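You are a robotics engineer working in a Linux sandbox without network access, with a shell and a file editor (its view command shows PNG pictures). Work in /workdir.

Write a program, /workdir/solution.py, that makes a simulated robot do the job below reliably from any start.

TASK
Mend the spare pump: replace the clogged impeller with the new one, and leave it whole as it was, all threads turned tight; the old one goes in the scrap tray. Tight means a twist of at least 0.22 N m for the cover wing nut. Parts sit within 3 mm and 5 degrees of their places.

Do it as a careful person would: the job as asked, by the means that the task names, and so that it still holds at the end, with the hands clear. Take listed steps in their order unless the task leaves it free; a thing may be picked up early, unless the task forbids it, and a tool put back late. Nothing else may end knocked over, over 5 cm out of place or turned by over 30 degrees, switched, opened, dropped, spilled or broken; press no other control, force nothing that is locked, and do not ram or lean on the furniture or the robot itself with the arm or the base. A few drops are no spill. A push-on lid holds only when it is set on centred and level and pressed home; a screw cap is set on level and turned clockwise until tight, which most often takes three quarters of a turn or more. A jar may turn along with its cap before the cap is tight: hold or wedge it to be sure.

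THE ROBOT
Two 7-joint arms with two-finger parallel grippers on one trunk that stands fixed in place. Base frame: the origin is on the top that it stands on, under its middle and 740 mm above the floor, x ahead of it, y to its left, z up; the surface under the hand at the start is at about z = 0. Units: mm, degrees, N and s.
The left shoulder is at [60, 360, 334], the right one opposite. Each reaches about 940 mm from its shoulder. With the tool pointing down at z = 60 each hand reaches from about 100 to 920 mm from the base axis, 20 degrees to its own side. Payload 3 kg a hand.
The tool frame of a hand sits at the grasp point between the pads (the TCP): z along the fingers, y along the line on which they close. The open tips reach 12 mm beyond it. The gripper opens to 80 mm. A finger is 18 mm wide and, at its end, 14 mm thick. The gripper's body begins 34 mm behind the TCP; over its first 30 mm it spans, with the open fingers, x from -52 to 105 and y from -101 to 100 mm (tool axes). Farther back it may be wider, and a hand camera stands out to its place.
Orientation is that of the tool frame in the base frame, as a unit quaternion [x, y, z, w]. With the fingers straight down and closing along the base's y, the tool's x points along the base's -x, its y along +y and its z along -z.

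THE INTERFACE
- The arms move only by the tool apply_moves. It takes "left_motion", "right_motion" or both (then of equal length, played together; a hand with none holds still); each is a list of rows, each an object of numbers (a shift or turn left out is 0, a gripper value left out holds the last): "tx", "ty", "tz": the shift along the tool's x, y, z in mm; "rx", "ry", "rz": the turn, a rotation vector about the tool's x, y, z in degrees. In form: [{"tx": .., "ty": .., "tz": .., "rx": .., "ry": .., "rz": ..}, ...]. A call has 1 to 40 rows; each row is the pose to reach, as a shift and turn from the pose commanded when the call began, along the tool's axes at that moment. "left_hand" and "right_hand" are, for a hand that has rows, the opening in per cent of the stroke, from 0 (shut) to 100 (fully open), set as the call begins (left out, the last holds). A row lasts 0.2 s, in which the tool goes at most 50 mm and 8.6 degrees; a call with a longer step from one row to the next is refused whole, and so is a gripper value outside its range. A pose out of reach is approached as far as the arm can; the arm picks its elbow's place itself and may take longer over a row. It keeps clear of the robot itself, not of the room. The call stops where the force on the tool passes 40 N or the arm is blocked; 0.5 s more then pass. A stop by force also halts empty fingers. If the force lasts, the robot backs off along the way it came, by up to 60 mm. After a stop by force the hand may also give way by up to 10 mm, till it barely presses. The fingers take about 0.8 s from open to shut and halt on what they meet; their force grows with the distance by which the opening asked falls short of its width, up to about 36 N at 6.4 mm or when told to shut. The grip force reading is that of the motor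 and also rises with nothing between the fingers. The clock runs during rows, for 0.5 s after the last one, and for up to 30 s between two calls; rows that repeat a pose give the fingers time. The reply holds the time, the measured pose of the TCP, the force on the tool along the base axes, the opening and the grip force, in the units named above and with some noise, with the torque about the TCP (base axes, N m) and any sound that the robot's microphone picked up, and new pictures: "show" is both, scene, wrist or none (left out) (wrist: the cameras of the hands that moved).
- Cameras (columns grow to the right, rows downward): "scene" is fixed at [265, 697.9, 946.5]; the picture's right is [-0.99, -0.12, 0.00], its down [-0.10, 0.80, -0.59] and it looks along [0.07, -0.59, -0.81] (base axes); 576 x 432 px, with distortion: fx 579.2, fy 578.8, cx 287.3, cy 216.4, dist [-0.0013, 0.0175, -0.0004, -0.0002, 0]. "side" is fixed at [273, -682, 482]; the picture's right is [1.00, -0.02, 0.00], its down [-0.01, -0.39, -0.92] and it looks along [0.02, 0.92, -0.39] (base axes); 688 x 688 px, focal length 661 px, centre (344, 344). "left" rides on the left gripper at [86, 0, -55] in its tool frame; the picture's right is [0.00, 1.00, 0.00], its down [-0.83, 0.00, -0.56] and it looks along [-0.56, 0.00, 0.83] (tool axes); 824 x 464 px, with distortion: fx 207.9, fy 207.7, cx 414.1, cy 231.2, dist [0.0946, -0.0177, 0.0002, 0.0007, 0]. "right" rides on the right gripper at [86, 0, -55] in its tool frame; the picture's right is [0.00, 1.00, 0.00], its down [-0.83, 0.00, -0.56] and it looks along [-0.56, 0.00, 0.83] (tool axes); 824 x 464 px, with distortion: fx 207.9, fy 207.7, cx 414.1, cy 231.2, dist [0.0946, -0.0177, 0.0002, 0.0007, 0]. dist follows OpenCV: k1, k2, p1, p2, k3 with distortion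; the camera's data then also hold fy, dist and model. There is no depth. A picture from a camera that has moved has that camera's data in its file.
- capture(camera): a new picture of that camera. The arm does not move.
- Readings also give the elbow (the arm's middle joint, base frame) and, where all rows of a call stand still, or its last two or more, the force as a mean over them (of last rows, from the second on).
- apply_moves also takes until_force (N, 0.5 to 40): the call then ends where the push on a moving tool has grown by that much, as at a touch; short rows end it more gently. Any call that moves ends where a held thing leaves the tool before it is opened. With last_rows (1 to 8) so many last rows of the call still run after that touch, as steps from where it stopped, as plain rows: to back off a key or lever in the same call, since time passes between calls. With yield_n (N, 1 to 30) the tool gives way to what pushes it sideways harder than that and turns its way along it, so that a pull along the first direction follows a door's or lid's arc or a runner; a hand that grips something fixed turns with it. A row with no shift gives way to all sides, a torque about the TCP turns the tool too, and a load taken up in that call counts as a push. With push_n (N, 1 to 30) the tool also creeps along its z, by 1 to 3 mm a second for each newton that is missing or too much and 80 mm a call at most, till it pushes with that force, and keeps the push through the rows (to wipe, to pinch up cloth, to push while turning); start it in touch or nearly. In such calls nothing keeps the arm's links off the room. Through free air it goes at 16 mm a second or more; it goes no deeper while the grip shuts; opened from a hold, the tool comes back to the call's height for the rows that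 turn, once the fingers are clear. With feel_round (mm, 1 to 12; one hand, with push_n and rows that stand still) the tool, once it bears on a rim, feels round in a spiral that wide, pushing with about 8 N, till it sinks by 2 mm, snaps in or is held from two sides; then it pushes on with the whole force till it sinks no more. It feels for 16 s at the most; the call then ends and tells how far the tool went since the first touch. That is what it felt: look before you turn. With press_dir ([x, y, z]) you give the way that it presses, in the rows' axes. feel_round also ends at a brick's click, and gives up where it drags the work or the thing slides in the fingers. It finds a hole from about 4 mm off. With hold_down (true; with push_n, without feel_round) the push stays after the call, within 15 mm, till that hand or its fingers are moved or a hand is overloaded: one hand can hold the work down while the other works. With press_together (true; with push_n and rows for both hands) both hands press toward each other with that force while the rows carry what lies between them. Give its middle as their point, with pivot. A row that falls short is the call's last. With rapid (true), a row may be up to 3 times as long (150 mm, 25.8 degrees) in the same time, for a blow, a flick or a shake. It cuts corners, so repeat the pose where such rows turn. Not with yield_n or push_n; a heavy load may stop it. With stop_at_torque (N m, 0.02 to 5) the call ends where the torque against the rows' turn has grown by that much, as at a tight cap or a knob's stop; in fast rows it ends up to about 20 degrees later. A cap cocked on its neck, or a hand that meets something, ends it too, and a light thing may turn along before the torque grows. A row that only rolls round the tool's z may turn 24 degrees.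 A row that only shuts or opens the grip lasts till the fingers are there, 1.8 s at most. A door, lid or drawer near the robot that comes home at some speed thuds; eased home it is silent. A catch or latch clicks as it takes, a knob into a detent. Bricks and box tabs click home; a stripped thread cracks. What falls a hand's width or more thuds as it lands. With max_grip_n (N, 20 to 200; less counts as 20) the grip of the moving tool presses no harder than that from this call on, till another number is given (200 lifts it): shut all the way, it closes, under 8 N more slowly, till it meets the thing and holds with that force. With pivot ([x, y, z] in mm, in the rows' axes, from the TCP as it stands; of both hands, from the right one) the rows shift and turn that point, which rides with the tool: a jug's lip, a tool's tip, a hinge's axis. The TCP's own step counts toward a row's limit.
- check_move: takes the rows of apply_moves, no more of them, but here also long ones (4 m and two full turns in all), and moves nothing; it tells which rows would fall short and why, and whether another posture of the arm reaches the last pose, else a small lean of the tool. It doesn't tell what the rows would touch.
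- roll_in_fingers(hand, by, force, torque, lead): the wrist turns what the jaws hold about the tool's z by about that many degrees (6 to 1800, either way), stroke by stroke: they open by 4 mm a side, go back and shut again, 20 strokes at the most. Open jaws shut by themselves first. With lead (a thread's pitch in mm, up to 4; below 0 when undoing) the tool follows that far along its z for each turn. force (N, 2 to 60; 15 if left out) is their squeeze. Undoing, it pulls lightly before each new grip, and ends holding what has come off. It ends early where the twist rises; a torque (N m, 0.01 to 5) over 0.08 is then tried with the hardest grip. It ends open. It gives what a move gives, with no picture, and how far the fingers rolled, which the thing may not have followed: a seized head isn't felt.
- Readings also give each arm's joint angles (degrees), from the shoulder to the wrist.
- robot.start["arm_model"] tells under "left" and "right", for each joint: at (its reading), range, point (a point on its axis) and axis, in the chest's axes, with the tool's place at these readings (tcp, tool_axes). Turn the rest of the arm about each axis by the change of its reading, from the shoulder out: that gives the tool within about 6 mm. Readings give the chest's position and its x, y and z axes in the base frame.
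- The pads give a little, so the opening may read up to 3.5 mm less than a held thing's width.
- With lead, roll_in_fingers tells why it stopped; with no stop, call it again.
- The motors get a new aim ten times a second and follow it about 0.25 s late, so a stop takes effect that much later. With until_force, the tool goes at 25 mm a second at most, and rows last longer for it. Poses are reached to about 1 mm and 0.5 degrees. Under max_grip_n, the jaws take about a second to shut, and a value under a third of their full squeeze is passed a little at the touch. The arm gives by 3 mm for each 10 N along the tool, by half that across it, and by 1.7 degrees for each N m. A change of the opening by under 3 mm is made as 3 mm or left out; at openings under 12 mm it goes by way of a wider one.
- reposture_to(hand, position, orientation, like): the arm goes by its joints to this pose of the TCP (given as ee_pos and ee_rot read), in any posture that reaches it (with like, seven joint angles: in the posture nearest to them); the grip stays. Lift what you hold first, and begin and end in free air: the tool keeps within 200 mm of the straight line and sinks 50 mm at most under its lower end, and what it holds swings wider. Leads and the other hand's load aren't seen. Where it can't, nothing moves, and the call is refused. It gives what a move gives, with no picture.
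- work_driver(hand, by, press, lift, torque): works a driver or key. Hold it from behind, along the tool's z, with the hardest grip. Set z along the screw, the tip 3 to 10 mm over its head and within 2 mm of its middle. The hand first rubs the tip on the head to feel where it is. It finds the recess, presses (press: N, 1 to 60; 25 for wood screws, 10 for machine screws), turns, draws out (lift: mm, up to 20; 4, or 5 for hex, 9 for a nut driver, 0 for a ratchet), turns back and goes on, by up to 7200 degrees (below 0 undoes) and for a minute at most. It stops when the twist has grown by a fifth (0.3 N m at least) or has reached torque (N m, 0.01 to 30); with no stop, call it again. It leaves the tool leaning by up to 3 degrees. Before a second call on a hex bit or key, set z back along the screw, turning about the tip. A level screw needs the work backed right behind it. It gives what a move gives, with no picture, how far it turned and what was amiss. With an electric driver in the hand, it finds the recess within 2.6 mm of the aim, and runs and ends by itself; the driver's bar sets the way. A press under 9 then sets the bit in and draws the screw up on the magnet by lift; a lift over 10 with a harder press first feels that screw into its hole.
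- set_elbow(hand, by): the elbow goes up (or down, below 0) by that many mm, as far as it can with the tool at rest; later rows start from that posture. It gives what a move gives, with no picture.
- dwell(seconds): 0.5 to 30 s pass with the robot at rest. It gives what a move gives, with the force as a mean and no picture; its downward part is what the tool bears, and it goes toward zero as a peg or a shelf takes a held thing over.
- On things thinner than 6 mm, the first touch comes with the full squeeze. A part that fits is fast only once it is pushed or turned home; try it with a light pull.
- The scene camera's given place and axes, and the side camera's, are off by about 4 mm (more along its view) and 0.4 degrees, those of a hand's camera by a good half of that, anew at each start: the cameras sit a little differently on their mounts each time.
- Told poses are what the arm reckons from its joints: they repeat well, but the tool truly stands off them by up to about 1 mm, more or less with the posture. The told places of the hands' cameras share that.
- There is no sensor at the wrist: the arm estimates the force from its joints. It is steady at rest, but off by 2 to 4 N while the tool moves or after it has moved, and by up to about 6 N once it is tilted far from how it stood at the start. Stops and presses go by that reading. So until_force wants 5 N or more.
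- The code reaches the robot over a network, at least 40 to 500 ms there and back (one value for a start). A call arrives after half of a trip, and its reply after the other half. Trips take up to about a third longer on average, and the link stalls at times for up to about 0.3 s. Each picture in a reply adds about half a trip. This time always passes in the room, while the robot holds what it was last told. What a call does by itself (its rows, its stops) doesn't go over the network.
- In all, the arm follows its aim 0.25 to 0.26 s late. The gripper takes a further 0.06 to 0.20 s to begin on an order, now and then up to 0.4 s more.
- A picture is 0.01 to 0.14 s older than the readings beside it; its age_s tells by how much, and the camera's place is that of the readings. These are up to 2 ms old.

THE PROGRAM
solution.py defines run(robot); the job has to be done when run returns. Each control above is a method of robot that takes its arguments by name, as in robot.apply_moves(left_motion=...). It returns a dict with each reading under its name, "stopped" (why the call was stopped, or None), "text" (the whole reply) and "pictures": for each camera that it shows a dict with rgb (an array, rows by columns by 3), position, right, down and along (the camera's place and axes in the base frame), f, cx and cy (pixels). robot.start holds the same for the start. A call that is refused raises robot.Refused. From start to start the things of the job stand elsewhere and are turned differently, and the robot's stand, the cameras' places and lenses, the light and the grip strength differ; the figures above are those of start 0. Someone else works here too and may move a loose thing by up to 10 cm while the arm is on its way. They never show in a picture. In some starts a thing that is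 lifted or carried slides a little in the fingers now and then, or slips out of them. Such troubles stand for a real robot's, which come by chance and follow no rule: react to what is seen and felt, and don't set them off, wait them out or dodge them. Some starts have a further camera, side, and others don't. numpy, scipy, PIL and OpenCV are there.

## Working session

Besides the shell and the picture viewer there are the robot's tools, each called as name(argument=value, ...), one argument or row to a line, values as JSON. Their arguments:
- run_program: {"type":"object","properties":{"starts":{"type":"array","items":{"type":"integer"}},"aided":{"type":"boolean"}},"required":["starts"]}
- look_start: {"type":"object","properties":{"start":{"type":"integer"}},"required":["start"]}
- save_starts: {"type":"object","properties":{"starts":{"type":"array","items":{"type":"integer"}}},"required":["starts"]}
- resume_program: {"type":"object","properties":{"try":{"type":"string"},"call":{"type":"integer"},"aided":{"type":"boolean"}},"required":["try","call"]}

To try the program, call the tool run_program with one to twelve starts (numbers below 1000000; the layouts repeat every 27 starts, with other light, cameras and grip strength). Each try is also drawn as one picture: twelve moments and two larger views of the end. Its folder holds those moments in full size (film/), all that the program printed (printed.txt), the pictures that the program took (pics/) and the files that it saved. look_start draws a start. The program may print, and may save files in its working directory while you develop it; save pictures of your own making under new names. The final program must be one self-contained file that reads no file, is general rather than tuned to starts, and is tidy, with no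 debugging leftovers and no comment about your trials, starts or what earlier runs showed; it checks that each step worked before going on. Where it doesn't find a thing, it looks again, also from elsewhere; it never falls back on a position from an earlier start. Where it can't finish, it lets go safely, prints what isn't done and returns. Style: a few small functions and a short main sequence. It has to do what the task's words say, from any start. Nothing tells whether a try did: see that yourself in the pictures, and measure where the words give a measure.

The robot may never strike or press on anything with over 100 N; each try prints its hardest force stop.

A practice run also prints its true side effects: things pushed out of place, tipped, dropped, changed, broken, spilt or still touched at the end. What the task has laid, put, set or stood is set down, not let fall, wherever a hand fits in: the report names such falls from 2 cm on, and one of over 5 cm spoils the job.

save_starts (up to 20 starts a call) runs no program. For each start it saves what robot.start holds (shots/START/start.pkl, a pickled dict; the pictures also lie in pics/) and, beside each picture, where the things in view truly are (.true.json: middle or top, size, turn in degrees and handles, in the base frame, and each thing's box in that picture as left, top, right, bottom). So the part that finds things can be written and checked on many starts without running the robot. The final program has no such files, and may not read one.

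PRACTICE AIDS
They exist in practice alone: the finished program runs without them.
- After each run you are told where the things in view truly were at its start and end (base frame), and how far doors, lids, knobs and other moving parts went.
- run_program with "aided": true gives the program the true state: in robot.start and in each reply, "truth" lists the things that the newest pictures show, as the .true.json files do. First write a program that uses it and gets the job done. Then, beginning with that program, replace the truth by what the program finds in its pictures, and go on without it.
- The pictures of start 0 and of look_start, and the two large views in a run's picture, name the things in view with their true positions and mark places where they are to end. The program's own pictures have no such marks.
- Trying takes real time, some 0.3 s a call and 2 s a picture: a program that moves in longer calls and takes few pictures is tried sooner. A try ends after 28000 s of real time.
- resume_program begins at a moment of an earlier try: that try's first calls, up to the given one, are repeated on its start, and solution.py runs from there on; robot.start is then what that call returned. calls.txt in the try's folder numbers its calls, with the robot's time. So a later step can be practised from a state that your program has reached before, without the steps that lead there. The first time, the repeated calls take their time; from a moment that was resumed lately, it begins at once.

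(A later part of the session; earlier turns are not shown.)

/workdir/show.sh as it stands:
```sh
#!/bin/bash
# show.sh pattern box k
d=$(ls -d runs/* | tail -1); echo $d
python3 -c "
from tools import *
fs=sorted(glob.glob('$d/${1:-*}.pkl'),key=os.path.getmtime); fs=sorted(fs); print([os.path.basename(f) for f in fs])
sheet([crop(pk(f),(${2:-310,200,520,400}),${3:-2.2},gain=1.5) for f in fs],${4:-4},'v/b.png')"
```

resume_program(
  try="009_start0",
  call=96,
  aided=true,
)

```text
start 0: the program ran to its end; ended at 221 s after 50 calls; force stops 0; side effects: none; picture: runs/010_start0/film.png
truly, at the start (base frame, mm): new impeller middle [138.0, -53.0, 15.0], turned -27.0 degrees; pump cover middle [245.0, 150.0, 106.0], turned -90.0 degrees; shaft cap middle [245.0, 150.0, 105.0], turned -90.0 degrees; cover wing nut middle [245.0, 218.0, 105.0], turned -90.0 degrees; cover wing nut middle [245.0, 82.0, 105.0], turned -90.0 degrees; scrap top [307.0, -58.0, 4.0], turned -76.0 degrees; pump leaflet middle [567.0, 267.0, 133.0], turned -73.0 degrees
truly, at the end (base frame, mm): new impeller middle [138.0, -53.0, 15.0], turned -27.0 degrees; pump cover middle [440.0, 90.0, 26.0], turned -90.0 degrees; shaft cap middle [430.0, -310.0, 8.0], turned 0.0 degrees; cover wing nut middle [429.0, -240.0, 11.0], turned 89.0 degrees; cover wing nut middle [430.0, -171.0, 11.0], turned -88.0 degrees; clogged impeller middle [307.0, -58.0, 19.0], turned -1.0 degrees; scrap top [307.0, -58.0, 4.0], turned -76.0 degrees; spare pump body middle [258.0, 150.0, 53.0], turned -90.0 degrees; scrap tray middle [307.0, -58.0, 14.0], turned -76.0 degrees; pump leaflet middle [567.0, 267.0, 133.0], turned -73.0 degrees; penlight middle [190.0, -210.0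, 11.0], turned 1.0 degrees; grease tub middle [30.0, -170.0, 35.0], turned -86.0 degrees
.8 gf=36.1 q7=40.6 
to       t=200.1 p=[245.1, 150.3, 107.8] d=[ 0.1  0.3 -0.2] e=[-0.3 -0.2  0.1] F=[-1.4, -0.8, -3.8] M=[-0.05, -0.25, -0.18] gap=21.8 gf=35.8 q7=40.9 
to       t=201.6 p=[245.2, 150.4, 111.0] d=[0.2 0.4 0. ] e=[-0.3 -0.2  0.1] F=[-1.5, 0.1, -3.1] M=[-0.11, -0.26, -0.16] gap=21.8 gf=36.2 q7=41.1 
to       t=203.1 p=[245.4, 150.3, 114.0] d=[0.4 0.3 0. ] e=[-0.3 -0.2  0.1] F=[-1.3, -0.1, -3.5] M=[-0.05, -0.25, -0.08] gap=21.8 gf=36.4 q7=41.3 
to       t=204.9 p=[245.1, 150.3, 170.3] d=[0.1 0.3 0.3] e=[-0.3 -0.2  0.1] F=[-0.4, -0.1, -4.5] M=[-0.08, -0.06, -0.16] gap=21.8 gf=35.6 q7=45.8 
   TRUTH {'name': 'clogged impeller', 'centre': [245.0, 150.0, 155.0], 'yaw': -90.0, 'tilt': 0, 'foot_top_z': [140.0, 170.0]}
to       t=208.3 p=[307.5, -57.5, 170.5] d=[0.5 0.5 0.5] e=[ 0.2  0.  89.8] F=[-1.9, 0.7, -3.1] M=[-0.21, -0.3, -0.02] gap=21.8 gf=36.0 q7=-10.9 
to       t=210.0 p=[307.3, -58.1, 40.5] d=[ 0.3 -0.1  0.5] e=[ 0.2  0.  89.8] F=[-2.3, 0.3, -2.7] M=[-0.07, -0.42, 0.01] gap=21.8 gf=35.5 q7=3.9 
to       t=211.8 p=[307.6, -58.1, 33.7] d=[ 0.6 -0.1  3.7] e=[ 0.2  0.  89.8] F=[-1.5, -0.5, -2.4] M=[0.05, -0.22, 0.0] gap=21.8 gf=36.1 q7=5.6 stopped in row 5 (right hand): the force on the tool changed by as much as was asked; the commanded pose now lies on the row's line, as far along as the tool got
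       ["stopped in row 5 (right hand): the force on the tool changed by as much as was asked; the commanded pose now lies on the row's line, as far along as the tool got"]
grip     t=213.0 p=[307.6, -58.1, 33.7] d=[0. 0. 0.] e=[ 0.2  0.  89.8] F=[-2.2, -0.5, -0.5] M=[0.04, -0.35, -0.03] gap=39.7 gf=0.0 q7=5.6 
to       t=214.1 p=[306.1, -58.4, 93.8] d=[-0.9 -0.4 -0.2] e=[ 0.2  0.  89.8] F=[-0.6, -0.6, -1.9] M=[-0.1, -0.07, 0.01] gap=39.7 gf=0.0 q7=-11.9 
   TRUTH {'name': 'clogged impeller', 'centre': [307.0, -58.0, 19.0], 'yaw': -1.0, 'tilt': 0, 'foot_top_z': [4.0, 34.0]}
to       t=215.7 p=[305.8, -57.6, 179.7] d=[-1.2  0.4 -0.3] e=[ 0.  -0.2 89.8] F=[-0.9, 0.2, -2.1] M=[0.0, -0.24, 0.0] gap=39.7 gf=0.1 q7=-11.9 
to       t=218.7 p=[243.8, 151.3, 178.8] d=[-1.2  1.3 -1.2] e=[-0.5 -0.2 -0.1] F=[-1.9, -0.4, -0.7] M=[-0.09, -0.29, -0.07] gap=39.7 gf=0.2 q7=48.8 
to       t=219.8 p=[244.2, 150.1, 128.5] d=[-0.8  0.1 -1.5] e=[-0.5 -0.1  0. ] F=[-0.7, -1.3, 1.0] M=[0.1, -0.25, -0.01] gap=79.7 gf=0.1 q7=44.5 
to       t=221.1 p=[298.6, 150.4, 128.8] d=[-1.4  0.4 -1.2] e=[-0.5  0.   0.1] F=[-2.3, -0.8, 0.3] M=[0.01, -0.53, 0.0] gap=79.7 gf=0.0 q7=38.6
```

```bash
cd /workdir; tail -3 runs/009_start0/calls.txt; cat $(ls -d runs/* | tail -1)/printed.txt | tr -d "'" | cut -c1-170;  ./show.sh '*' 280,90,550,400 1.7 5
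```

```text
95 153.7 s capture
96 154.9 s apply_moves
97 155.0 s capture
to       t=156.1 p=[245.3, 149.8, 129.8] d=[ 0.3 -0.2 -0.2] e=[0.  0.3 0. ] F=[-0.9, -1.6, -1.0] M=[0.05, -0.13, -0.08] gap=40.0 gf=0.0 q7=90.4 
fine     t=157.4 p=[245.2, 149.8, 129.9] d=[ 0.2 -0.2 -0.1] e=[ 0.1 -0.2 -0. ] F=[-0.2, -1.2, 0.2] M=[0.02, 0.01, -0.11] gap=40.0 gf=0.0 q7=90.9 
to       t=158.8 p=[245.2, 150.3, 109.5] d=[0.2 0.3 0. ] e=[ 0.1 -0.2 -0. ] F=[-1.7, -0.5, -0.6] M=[-0.01, -0.35, -0.05] gap=40.0 gf=0.0 q7=92.8 
fine     t=160.1 p=[245.2, 150.2, 109.6] d=[0.2 0.2 0.1] e=[ 0.1 -0.2 -0. ] F=[-1.6, -0.4, -0.6] M=[-0.02, -0.36, -0.07] gap=40.0 gf=0.0 q7=92.8 
grip     t=161.4 p=[245.2, 149.9, 109.5] d=[ 0.2 -0.1  0. ] e=[0.  0.1 0. ] F=[-1.7, -2.7, -0.1] M=[-0.14, -0.26, -0.08] gap=20.2 gf=36.0 q7=92.4 
to       t=163.1 p=[245.2, 149.8, 109.5] d=[ 0.2 -0.2 -2. ] e=[0.  0.1 0.1] F=[-1.6, 0.4, -6.2] M=[-0.13, -0.27, -0.07] gap=20.2 gf=35.9 q7=92.4 
to       t=164.6 p=[245.2, 149.7, 113.6] d=[ 0.2 -0.3  0.1] e=[0.  0.1 0. ] F=[-0.2, -0.9, -0.3] M=[0.03, -0.12, -0.11] gap=20.2 gf=36.7 q7=92.0 
       [heard: pop]
to       t=166.1 p=[245.3, 149.7, 115.4] d=[ 0.3 -0.3 -0.1] e=[0.  0.1 0. ] F=[-1.7, -0.9, -1.9] M=[-0.05, -0.28, -0.08] gap=20.2 gf=36.5 q7=91.8 
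to       t=167.6 p=[245.3, 149.8, 117.6] d=[ 0.3 -0.2  0.1] e=[0.  0.1 0. ] F=[-1.7, 0.5, -1.7] M=[-0.13, -0.28, -0.14] gap=20.2 gf=36.2 q7=91.6 
to       t=169.0 p=[245.0, 150.0, 119.4] d=[ 0.   0.  -0.1] e=[0.  0.1 0.1] F=[-2.0, -0.6, -1.0] M=[-0.02, -0.4, -0.16] gap=20.2 gf=35.9 q7=91.4 
to       t=170.5 p=[244.8, 150.2, 121.8] d=[-0.2  0.2  0.3] e=[0.  0.1 0.1] F=[-1.7, -0.5, -1.1] M=[0.05, -0.39, -0.17] gap=20.2 gf=35.9 q7=91.2 
to       t=172.0 p=[244.7, 150.3, 123.9] d=[-0.3  0.3  0.4] e=[0.  0.1 0.1] F=[-2.3, -0.9, -1.1] M=[-0.01, -0.38, -0.14] gap=20.2 gf=35.7 q7=91.0 
to       t=173.5 p=[244.9, 150.0, 125.3] d=[-0.1  0.  -0.2] e=[0.  0.1 0.1] F=[-3.2, -0.2, -1.1] M=[0.01, -0.5, -0.14] gap=20.2 gf=36.4 q7=90.8 
   TRUTH {name: shaft cap, centre: [245.0, 150.0, 121.0], yaw: -90.0, tilt: 0, foot_top_z: [112.0, 129.0]}
   TRUTH {name: clogged impeller, centre: [245.0, 150.0, 81.0], yaw: -90.0, tilt: 0, foot_top_z: [66.0, 96.0]}
to       t=174.8 p=[244.7, 149.7, 170.0] d=[-0.3 -0.3  0. ] e=[0.  0.1 0.1] F=[-1.4, 0.0, -2.4] M=[-0.04, -0.24, 0.04] gap=20.2 gf=36.5 q7=86.0 
to       t=178.4 p=[430.2, -310.9, 169.3] d=[ 0.2 -0.9 -0.7] e=[ 0.2  0.  90. ] F=[-1.4, 1.9, 0.3] M=[-0.14, -0.19, -0.07] gap=20.2 gf=35.8 q7=-87.5 
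to       t=180.1 p=[430.1, -310.2, 17.7] d=[ 0.1 -0.2 -0.8] e=[ 0.2 -0.2 89.9] F=[-1.7, -0.8, -0.2] M=[0.0, -0.25, -0.12] gap=20.2 gf=36.3 q7=-66.8 
to       t=181.7 p=[430.2, -310.0, 13.0] d=[0.2 0.  4.5] e=[ 0.2 -0.1 89.9] F=[-2.7, -1.2, 1.1] M=[0.08, -0.32, -0.07] gap=20.2 gf=36.0 q7=-66.4 stopped in row 4 (right h
       ["stopped in row 4 (right hand): the force on the tool changed by as much as was asked; the commanded pose now lies on the rows line, as far along as the tool got"
grip     t=182.9 p=[430.2, -310.0, 12.9] d=[ 0.   0.  -0.1] e=[ 0.2 -0.1 89.9] F=[-2.5, -1.3, 0.6] M=[0.12, -0.31, -0.07] gap=40.3 gf=0.1 q7=-66.4 
to       t=184.0 p=[429.2, -310.4, 72.7] d=[-0.8 -0.4  0.2] e=[ 0.1 -0.2 89.8] F=[-0.9, -0.2, -1.1] M=[0.02, -0.35, -0.18] gap=40.3 gf=0.0 q7=-75.1 
   TRUTH {name: shaft cap, centre: [430.0, -310.0, 8.0], yaw: 0.0, tilt: 0, foot_top_z: [0.0, 16.0]}
to       t=185.7 p=[428.2, -309.7, 200.7] d=[-1.8  0.3  0.7] e=[ 0.1 -0.2 89.8] F=[-0.4, -0.4, -1.0] M=[0.03, -0.2, -0.05] gap=40.3 gf=0.1 q7=-90.1 
to       t=189.0 p=[243.1, 149.8, 199.3] d=[-1.9 -0.2 -0.7] e=[ 0.  -0.2 -0.1] F=[-1.1, 0.0, -0.4] M=[0.02, -0.32, -0.08] gap=40.3 gf=0.2 q7=48.9 
to       t=190.2 p=[243.8, 149.4, 139.3] d=[-1.2 -0.6 -0.7] e=[ 0.2 -0.2  0.1] F=[-2.2, -0.3, 0.5] M=[-0.06, -0.35, -0.08] gap=34.2 gf=0.1 q7=42.8 
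to       t=191.9 p=[243.7, 149.6, 95.6] d=[-1.3 -0.4 -0.4] e=[ 0.2 -0.2  0.1] F=[-0.8, -0.5, 1.4] M=[-0.04, -0.2, -0.07] gap=34.2 gf=0.0 q7=38.9 
fine     t=193.2 p=[245.3, 149.8, 95.5] d=[ 0.3 -0.2 -0.5] e=[-0.3 -0.2  0.1] F=[-2.1, 0.1, 0.1] M=[0.01, -0.28, 0.03] gap=34.2 gf=0.1 q7=39.2 
grip     t=194.3 p=[245.2, 149.9, 95.5] d=[ 0.2 -0.1 -0.5] e=[-0.3 -0.2  0.1] F=[-2.6, -0.5, 0.9] M=[0.04, -0.38, 0.05] gap=21.8 gf=35.9 q7=39.2 
to       t=195.8 p=[245.1, 150.5, 98.1] d=[ 0.1  0.5 -0.9] e=[-0.3 -0.2  0.1] F=[-1.0, -0.2, -3.1] M=[0.0, -0.27, -0.12] gap=21.8 gf=35.7 q7=39.4 
to       t=197.2 p=[244.9, 150.6, 101.7] d=[-0.1  0.6 -0.3] e=[-0.3 -0.2  0.1] F=[-0.7, -1.0, -2.2] M=[0.14, -0.13, -0.13] gap=21.8 gf=35.4 q7=39.7 
to       t=198.7 p=[245.1, 150.6, 104.8] d=[ 0.1  0.6 -0.2] e=[-0.3 -0.2  0.1] F=[-2.5, -0.5, -3.0] M=[0.01, -0.25, -0.17] gap=21.8 gf=36.1 q7=40.6 
to       t=200.1 p=[245.1, 150.3, 107.8] d=[ 0.1  0.3 -0.2] e=[-0.3 -0.2  0.1] F=[-1.4, -0.8, -3.8] M=[-0.05, -0.25, -0.18] gap=21.8 gf=35.8 q7=40.9 
to       t=201.6 p=[245.2, 150.4, 111.0] d=[0.2 0.4 0. ] e=[-0.3 -0.2  0.1] F=[-1.5, 0.1, -3.1] M=[-0.11, -0.26, -0.16] gap=21.8 gf=36.2 q7=41.1 
to       t=203.1 p=[245.4, 150.3, 114.0] d=[0.4 0.3 0. ] e=[-0.3 -0.2  0.1] F=[-1.3, -0.1, -3.5] M=[-0.05, -0.25, -0.08] gap=21.8 gf=36.4 q7=41.3 
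to       t=204.9 p=[245.1, 150.3, 170.3] d=[0.1 0.3 0.3] e=[-0.3 -0.2  0.1] F=[-0.4, -0.1, -4.5] M=[-0.08, -0.06, -0.16] gap=21.8 gf=35.6 q7=45.8 
   TRUTH {name: clogged impeller, centre: [245.0, 150.0, 155.0], yaw: -90.0, tilt: 0, foot_top_z: [140.0, 170.0]}
to       t=208.3 p=[307.5, -57.5, 170.5] d=[0.5 0.5 0.5] e=[ 0.2  0.  89.8] F=[-1.9, 0.7, -3.1] M=[-0.21, -0.3, -0.02] gap=21.8 gf=36.0 q7=-10.9 
to       t=210.0 p=[307.3, -58.1, 40.5] d=[ 0.3 -0.1  0.5] e=[ 0.2  0.  89.8] F=[-2.3, 0.3, -2.7] M=[-0.07, -0.42, 0.01] gap=21.8 gf=35.5 q7=3.9 
to       t=211.8 p=[307.6, -58.1, 33.7] d=[ 0.6 -0.1  3.7] e=[ 0.2  0.  89.8] F=[-1.5, -0.5, -2.4] M=[0.05, -0.22, 0.0] gap=21.8 gf=36.1 q7=5.6 stopped in row 5 (right ha
       ["stopped in row 5 (right hand): the force on the tool changed by as much as was asked; the commanded pose now lies on the rows line, as far along as the tool got"
grip     t=213.0 p=[307.6, -58.1, 33.7] d=[0. 0. 0.] e=[ 0.2  0.  89.8] F=[-2.2, -0.5, -0.5] M=[0.04, -0.35, -0.03] gap=39.7 gf=0.0 q7=5.6 
to       t=214.1 p=[306.1, -58.4, 93.8] d=[-0.9 -0.4 -0.2] e=[ 0.2  0.  89.8] F=[-0.6, -0.6, -1.9] M=[-0.1, -0.07, 0.01] gap=39.7 gf=0.0 q7=-11.9 
   TRUTH {name: clogged impeller, centre: [307.0, -58.0, 19.0], yaw: -1.0, tilt: 0, foot_top_z: [4.0, 34.0]}
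to       t=215.7 p=[305.8, -57.6, 179.7] d=[-1.2  0.4 -0.3] e=[ 0.  -0.2 89.8] F=[-0.9, 0.2, -2.1] M=[0.0, -0.24, 0.0] gap=39.7 gf=0.1 q7=-11.9 
to       t=218.7 p=[243.8, 151.3, 178.8] d=[-1.2  1.3 -1.2] e=[-0.5 -0.2 -0.1] F=[-1.9, -0.4, -0.7] M=[-0.09, -0.29, -0.07] gap=39.7 gf=0.2 q7=48.8 
to       t=219.8 p=[244.2, 150.1, 128.5] d=[-0.8  0.1 -1.5] e=[-0.5 -0.1  0. ] F=[-0.7, -1.3, 1.0] M=[0.1, -0.25, -0.01] gap=79.7 gf=0.1 q7=44.5 
to       t=221.1 p=[298.6, 150.4, 128.8] d=[-1.4  0.4 -1.2] e=[-0.5  0.   0.1] F=[-2.3, -0.8, 0.3] M=[0.01, -0.53, 0.0] gap=79.7 gf=0.0 q7=38.6 
runs/010_start0
['a0.pkl', 'a1.pkl', 'a2.pkl', 'a3.pkl', 'a4.pkl', 'a5.pkl', 'a6.pkl', 'a7.pkl', 'a8.pkl']
```

View /workdir/v/b.png

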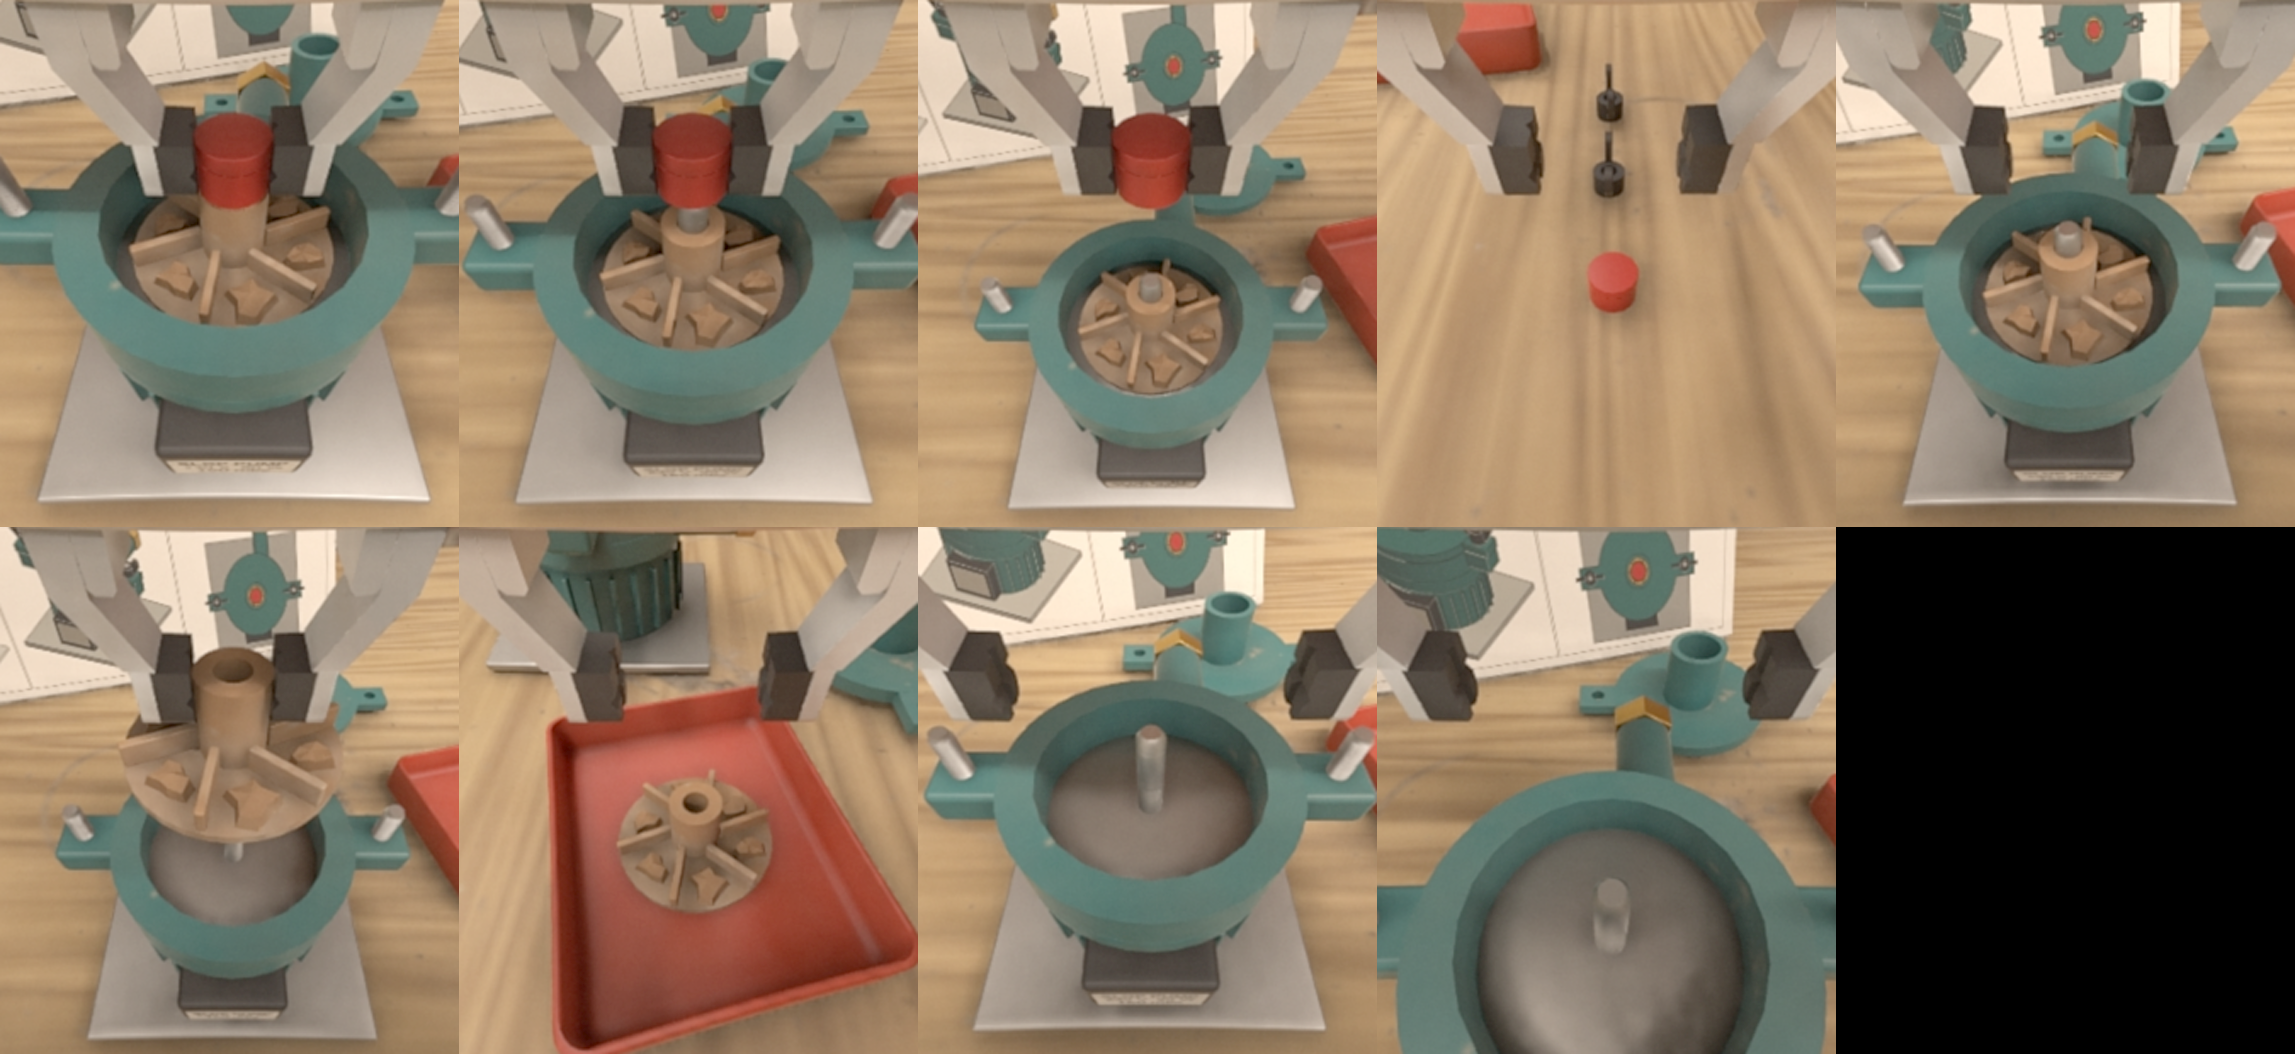

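```bash
cd /workdir && ls && cat dev/lib0.py && cat dev/e7.py && tail -5 runs/010_start0/calls.txt && cat tools.py && cat show.sh
```

```text
dev
pics
runs
shots
show.sh
solution.py
start0
tools.py
v
import numpy as np, cv2, pickle, time
from scipy.spatial.transform import Rotation as Rot
KEYS = ('tx', 'ty', 'tz', 'rx', 'ry', 'rz')
def down(yaw=0.0, lean=0.0):
    """tool pointing down; yaw 0: camera on the robot's side, looking ahead"""
    return (Rot.from_euler('z', yaw, degrees=True) * Rot.from_euler('y', 180 - lean, degrees=True))

class Arm:
    def __init__(s, robot, side):
        s.r, s.side = robot, side
        s.st = robot.start
        if s.side + '_ee_pos' not in s.st: s.st = robot.dwell(seconds=0.5)
        s.sync()
    def sync(s): s.cp, s.cr = s.pos, s.rot
    @property
    def pos(s): return np.array(s.st[s.side + '_ee_pos'], float)
    @property
    def rot(s): return Rot.from_quat(s.st[s.side + '_ee_rot'])
    @property
    def gap(s): return s.st[s.side + '_finger_gap']
    @property
    def yaw(s):
        x = s.cr.apply([-1, 0, 0]); return np.degrees(np.arctan2(x[1], x[0]))
    def log(s, tag='', q=False):
        g = lambda k: s.st[s.side + '_' + k]
        e = (s.rot * down().inv()).as_euler('xyz', degrees=True).round(1)
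        print(f"{tag:8s} t={s.st['time_s']:.1f} p={g('ee_pos')} d={(s.pos-s.cp).round(1)} e={e} F={g('force')} M={g('moment')} gap={g('finger_gap')} gf={g('gripper_force')} q7={g('joint angles') if q else g('joint angles')[6]} {s.st['stopped'] or ''}")
        extra = [l for l in s.st['text'].split('\n') if l and not l.startswith(('left_', 'right_', 'chest', 'time_s', 'right joints allow', 'left joints allow'))]
        if extra: print('      ', extra)
    def rows(s, rows, hand=None, tag='', **kw):
        a = {s.side + '_motion': [dict(zip(KEYS, map(float, r))) for r in rows]}
        if hand is not None: a[s.side + '_hand'] = float(np.clip(hand / 0.8, 0, 100))
        s.st = s.r.apply_moves(**a, **kw)
        s.cp, s.cr = s.cp + s.cr.apply(rows[-1][:3]), s.cr * Rot.from_rotvec(rows[-1][3:], degrees=True)
        s.log(tag)
        if s.st['stopped'] or 'push_n' in kw or 'yield_n' in kw: s.sync()
        return s.st
    def to(s, pos, rot=None, step=40, turn=8, hand=None, hold=0, tag='to', **kw):
        p0, r0 = s.cp, s.cr
        rot = r0 if rot is None else rot
        d = r0.inv().apply(np.asarray(pos, float) - p0)
        rv = (r0.inv() * rot).as_rotvec(degrees=True)
        n = int(max(1, np.ceil(np.linalg.norm(d) / step), np.ceil(np.linalg.norm(rv) / turn)))
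        n = min(n, 40 - hold)
        return s.rows([np.r_[d, rv] * min(1, k / n) for k in range(1, n + 1 + hold)], hand, tag, **kw)
    def fine(s, pos, rot=None, n=2):
        rot = s.cr if rot is None else rot
        s.to(pos, rot, hold=2)
        for i in range(n):
            s.sync(); s.to(pos, rot, hold=2, tag='fine')
        s.cp, s.cr = np.array(pos, float), rot
    def roll(s, deg, dz=0, turn=22, hand=None, **kw):
        n = int(np.ceil(abs(deg) / turn))
        return s.rows([np.array([0, 0, dz, 0, 0, deg]) * k / n for k in range(1, n + 1)], hand, 'roll', **kw)
    def grip(s, gap, n=1, **kw):
        return s.rows([np.zeros(6)] * n, gap, 'grip', **kw)
    def call(s, name, **kw):
        s.st = getattr(s.r, name)(**kw); s.log(name); s.sync()
    def look(s, name=None, cam=None):
        r = s.r.capture(camera=cam or s.side)
        p = r['pictures'][cam or s.side]
        if name:
            pickle.dump(dict(p, ee_pos=s.st[s.side+'_ee_pos'], ee_rot=s.st[s.side+'_ee_rot'], truth=r.get('truth')), open(name + '.pkl', 'wb'))
        s.truth = r.get('truth')
        return p
    def tell(s, *names):
        for t in s.truth:
            if any(n in t['name'] for n in names): print('   TRUTH', {k: v for k, v in t.items() if k not in ('box', 'size')})
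def find(robot, name):
    return [t for t in robot.start['truth'] if t['name'] == name]
def fk(robot, side, q, start=None):
    st = start or robot.start
    m = st['arm_model'][side]
    p, R = np.array(m['tcp'], float), Rot.from_matrix(np.array(m['tool_axes']).T)
    for k in range(6, -1, -1):
        T = Rot.from_rotvec(np.array(m['axis'][k]) * (q[k] - m['at'][k]), degrees=True)
        p, R = T.apply(p - m['point'][k]) + m['point'][k], T * R
    return p + st['chest position'], R
import re
def chk(a, poses):
    rows = [dict(zip(KEYS, map(float, np.r_[a.cr.inv().apply(np.array(p) - a.cp), (a.cr.inv() * R).as_rotvec(degrees=True)]))) for p, R in poses]
    t = a.r.check_move(**{a.side + '_motion': rows})['text']
    if 'every row' in t: return 'ok'
    m = re.search(r'\(row (\d+): (.*?); short by ([\d.]+) mm and ([\d.]+)', t)
    why = m.group(2); why = 'B' if 'body' in why else 'O' if 'other' in why else 'J' if 'joint' in why else why
    return f'{why}{m.group(1)}:{float(m.group(3)):.0f}/{float(m.group(4)):.0f}'
def orbit(ang, d, a=9., b=14.):
    """tool-plane place of the shut fingers' middle (axes: ahead, left of a tool at yaw 0) when they lie at bearing ang"""
    c, s = np.cos(np.radians(ang)), np.sin(np.radians(ang))
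    lo, hi = 0., 60.
    for _ in range(30):
        r = (lo + hi) / 2
        if np.hypot(max(abs(r * c) - a, 0), max(abs(r * s) - b, 0)) < d: lo = r
        else: hi = r
    return np.array([r * c, r * s, 0])
def crank(a, centre, ang0, deg, z0, d=10, step=30, **kw):
    """circle from bearing ang0 (base frame) by deg (ccw +)"""
    yaw = a.yaw; Rz = Rot.from_euler('z', yaw, degrees=True)
    n = int(np.ceil(abs(deg) / step)); rows = []
    for k in range(1, n + 1):
        p = np.r_[centre[:2], z0 + deg * k / n / 360 * 1.25] + Rz.apply(orbit(ang0 + deg * k / n - yaw, d))
        rows.append(np.r_[a.cr.inv().apply(p - a.cp), 0, 0, 0])
    return a.rows(rows, tag='crank', **kw)
def at_orbit(a, centre, ang, z, d=10):
    return np.r_[centre[:2], z] + Rot.from_euler('z', a.yaw, degrees=True).apply(orbit(ang - a.yaw, d))
def thing(a, name, near):
    return min([t for t in a.truth if name in t['name']], key=lambda t: np.linalg.norm(np.array(t['centre'][:2]) - near[:2]))
def fold(yaw, ref): return (yaw - ref + 90) % 180 - 90 + ref
def setdown(a, xy, z, gap, rot=None):
    a.to([*xy, a.cp[2]], rot)
    a.to([*xy, z + 6], hold=1)
    a.to([*xy, z - 4], step=2, until_force=5)
    a.grip(gap)
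    a.to([*xy, z + 60])
def run(robot):
    a = Arm(robot, 'right'); c = np.array([245, 150, 0.])
    a.fine([245, 150, 130], down(0), 1)
    a.fine([245, 150, 109.5], down(0), 1)
    a.grip(0); a.look('a0')
    for k in range(8): a.to(a.cp + [0, 0, 2], step=1, hold=2)
    a.look('a1'); a.tell('cap', 'clogged')
    if thing(a, 'cap', c)['centre'][2] < 110: return
    a.to([245, 150, 170]); a.look('a2')
    setdown(a, [430, -310], 12.5, 40, down(90)); a.look('a3'); a.tell('cap')
    a.to([430, -310, 200]); a.to([245, 150, 200], down(0)); a.to([245, 150, 140], hand=34); a.look('a4')
    a.fine([245, 150, 96], down(0), 1)
    a.grip(0)
    for k in range(6): a.to(a.cp + [0, 0, 3], step=1.5, hold=2)
    a.to([245, 150, 170], step=10); a.look('a5'); a.tell('clogged')
    setdown(a, [307, -58], 34, 40, down(90)); a.look('a6'); a.tell('clogged')
    a.to([307, -58, 180]); a.to([245, 150, 180], down(0)); a.to([245, 150, 130], hand=80); a.look('a7')
    a.to([300, 150, 130]); a.look('a8')
142 218.7 s apply_moves
143 219.8 s apply_moves
144 219.9 s capture
145 221.1 s apply_moves
146 221.2 s capture
import pickle, json, numpy as np, cv2, glob, os
def load(s): return pickle.load(open(f'/workdir/shots/{s}/start.pkl','rb'))
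def truth(s): return json.load(open(f'/workdir/shots/{s}/pics/000_scene.true.json'))['things']
def pk(p): return pickle.load(open(p,'rb'))
def bgr(p): return cv2.cvtColor(p['rgb'],cv2.COLOR_RGB2BGR)
def crop(p,box=None,k=3,flip=True,gain=1.0):
    im=bgr(p) if isinstance(p,dict) else p
    if box: im=im[box[1]:box[3],box[0]:box[2]]
    im=cv2.resize(im,None,fx=k,fy=k,interpolation=cv2.INTER_CUBIC)
    if gain!=1: im=np.clip(255*(im/255.)**(1/gain),0,255).astype(np.uint8)
    return im[::-1,::-1].copy() if flip else im
def sheet(ims,n,name):
    h=max(i.shape[0] for i in ims); w=max(i.shape[1] for i in ims)
    ims=[cv2.copyMakeBorder(i,0,h-i.shape[0],0,w-i.shape[1],0) for i in ims]
    while len(ims)%n: ims.append(np.zeros_like(ims[0]))
    cv2.imwrite(name,np.vstack([np.hstack(ims[i:i+n]) for i in range(0,len(ims),n)]))
def proj(p,X):
    X=np.asarray(X,float); d=X-p['position']
    z=d@p['along']; x=d@p['right']/z; y=d@p['down']/z
    k1,k2,p1,p2,k3=p.get('dist',[0]*5); r2=x*x+y*y; g=1+k1*r2+k2*r2**2+k3*r2**3
    return np.stack([p['cx']+p['f']*(x*g+2*p1*x*y+p2*(r2+2*x*x)),p['cy']+p.get('fy',p['f'])*(y*g+p1*(r2+2*y*y)+2*p2*x*y)],-1)
def ortho(p,c,z,half,res=0.2,grid=10,gain=1.4,ax=((0,-1,0),(-1,0,0))):
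    s=np.arange(-half,half+res/2,res); U,V=np.meshgrid(s,s)
    X=np.r_[c[:2],z]+U[...,None]*np.array(ax[0])+V[...,None]*np.array(ax[1])
    uv=proj(p,X).astype(np.float32)
    im=cv2.remap(bgr(p),uv[...,0],uv[...,1],cv2.INTER_CUBIC)
    im=np.clip(255*(im/255.)**(1/gain),0,255).astype(np.uint8)
    if grid:
        o=im.copy()
        for g in np.arange(-(half//grid)*grid,half+1,grid):
            k=int(round((g+half)/res)); col=(0,255,255) if g==0 else (255,255,255)
            cv2.line(o,(k,0),(k,len(s)),col,1); cv2.line(o,(0,k),(len(s),k),col,1)
        im=cv2.addWeighted(im,.7,o,.3,0)
    return im
#!/bin/bash
# show.sh pattern box k
d=$(ls -d runs/* | tail -1); echo $d
python3 -c "
from tools import *
fs=sorted(glob.glob('$d/${1:-*}.pkl'),key=os.path.getmtime); fs=sorted(fs); print([os.path.basename(f) for f in fs])
sheet([crop(pk(f),(${2:-310,200,520,400}),${3:-2.2},gain=1.5) for f in fs],${4:-4},'v/b.png')"
```

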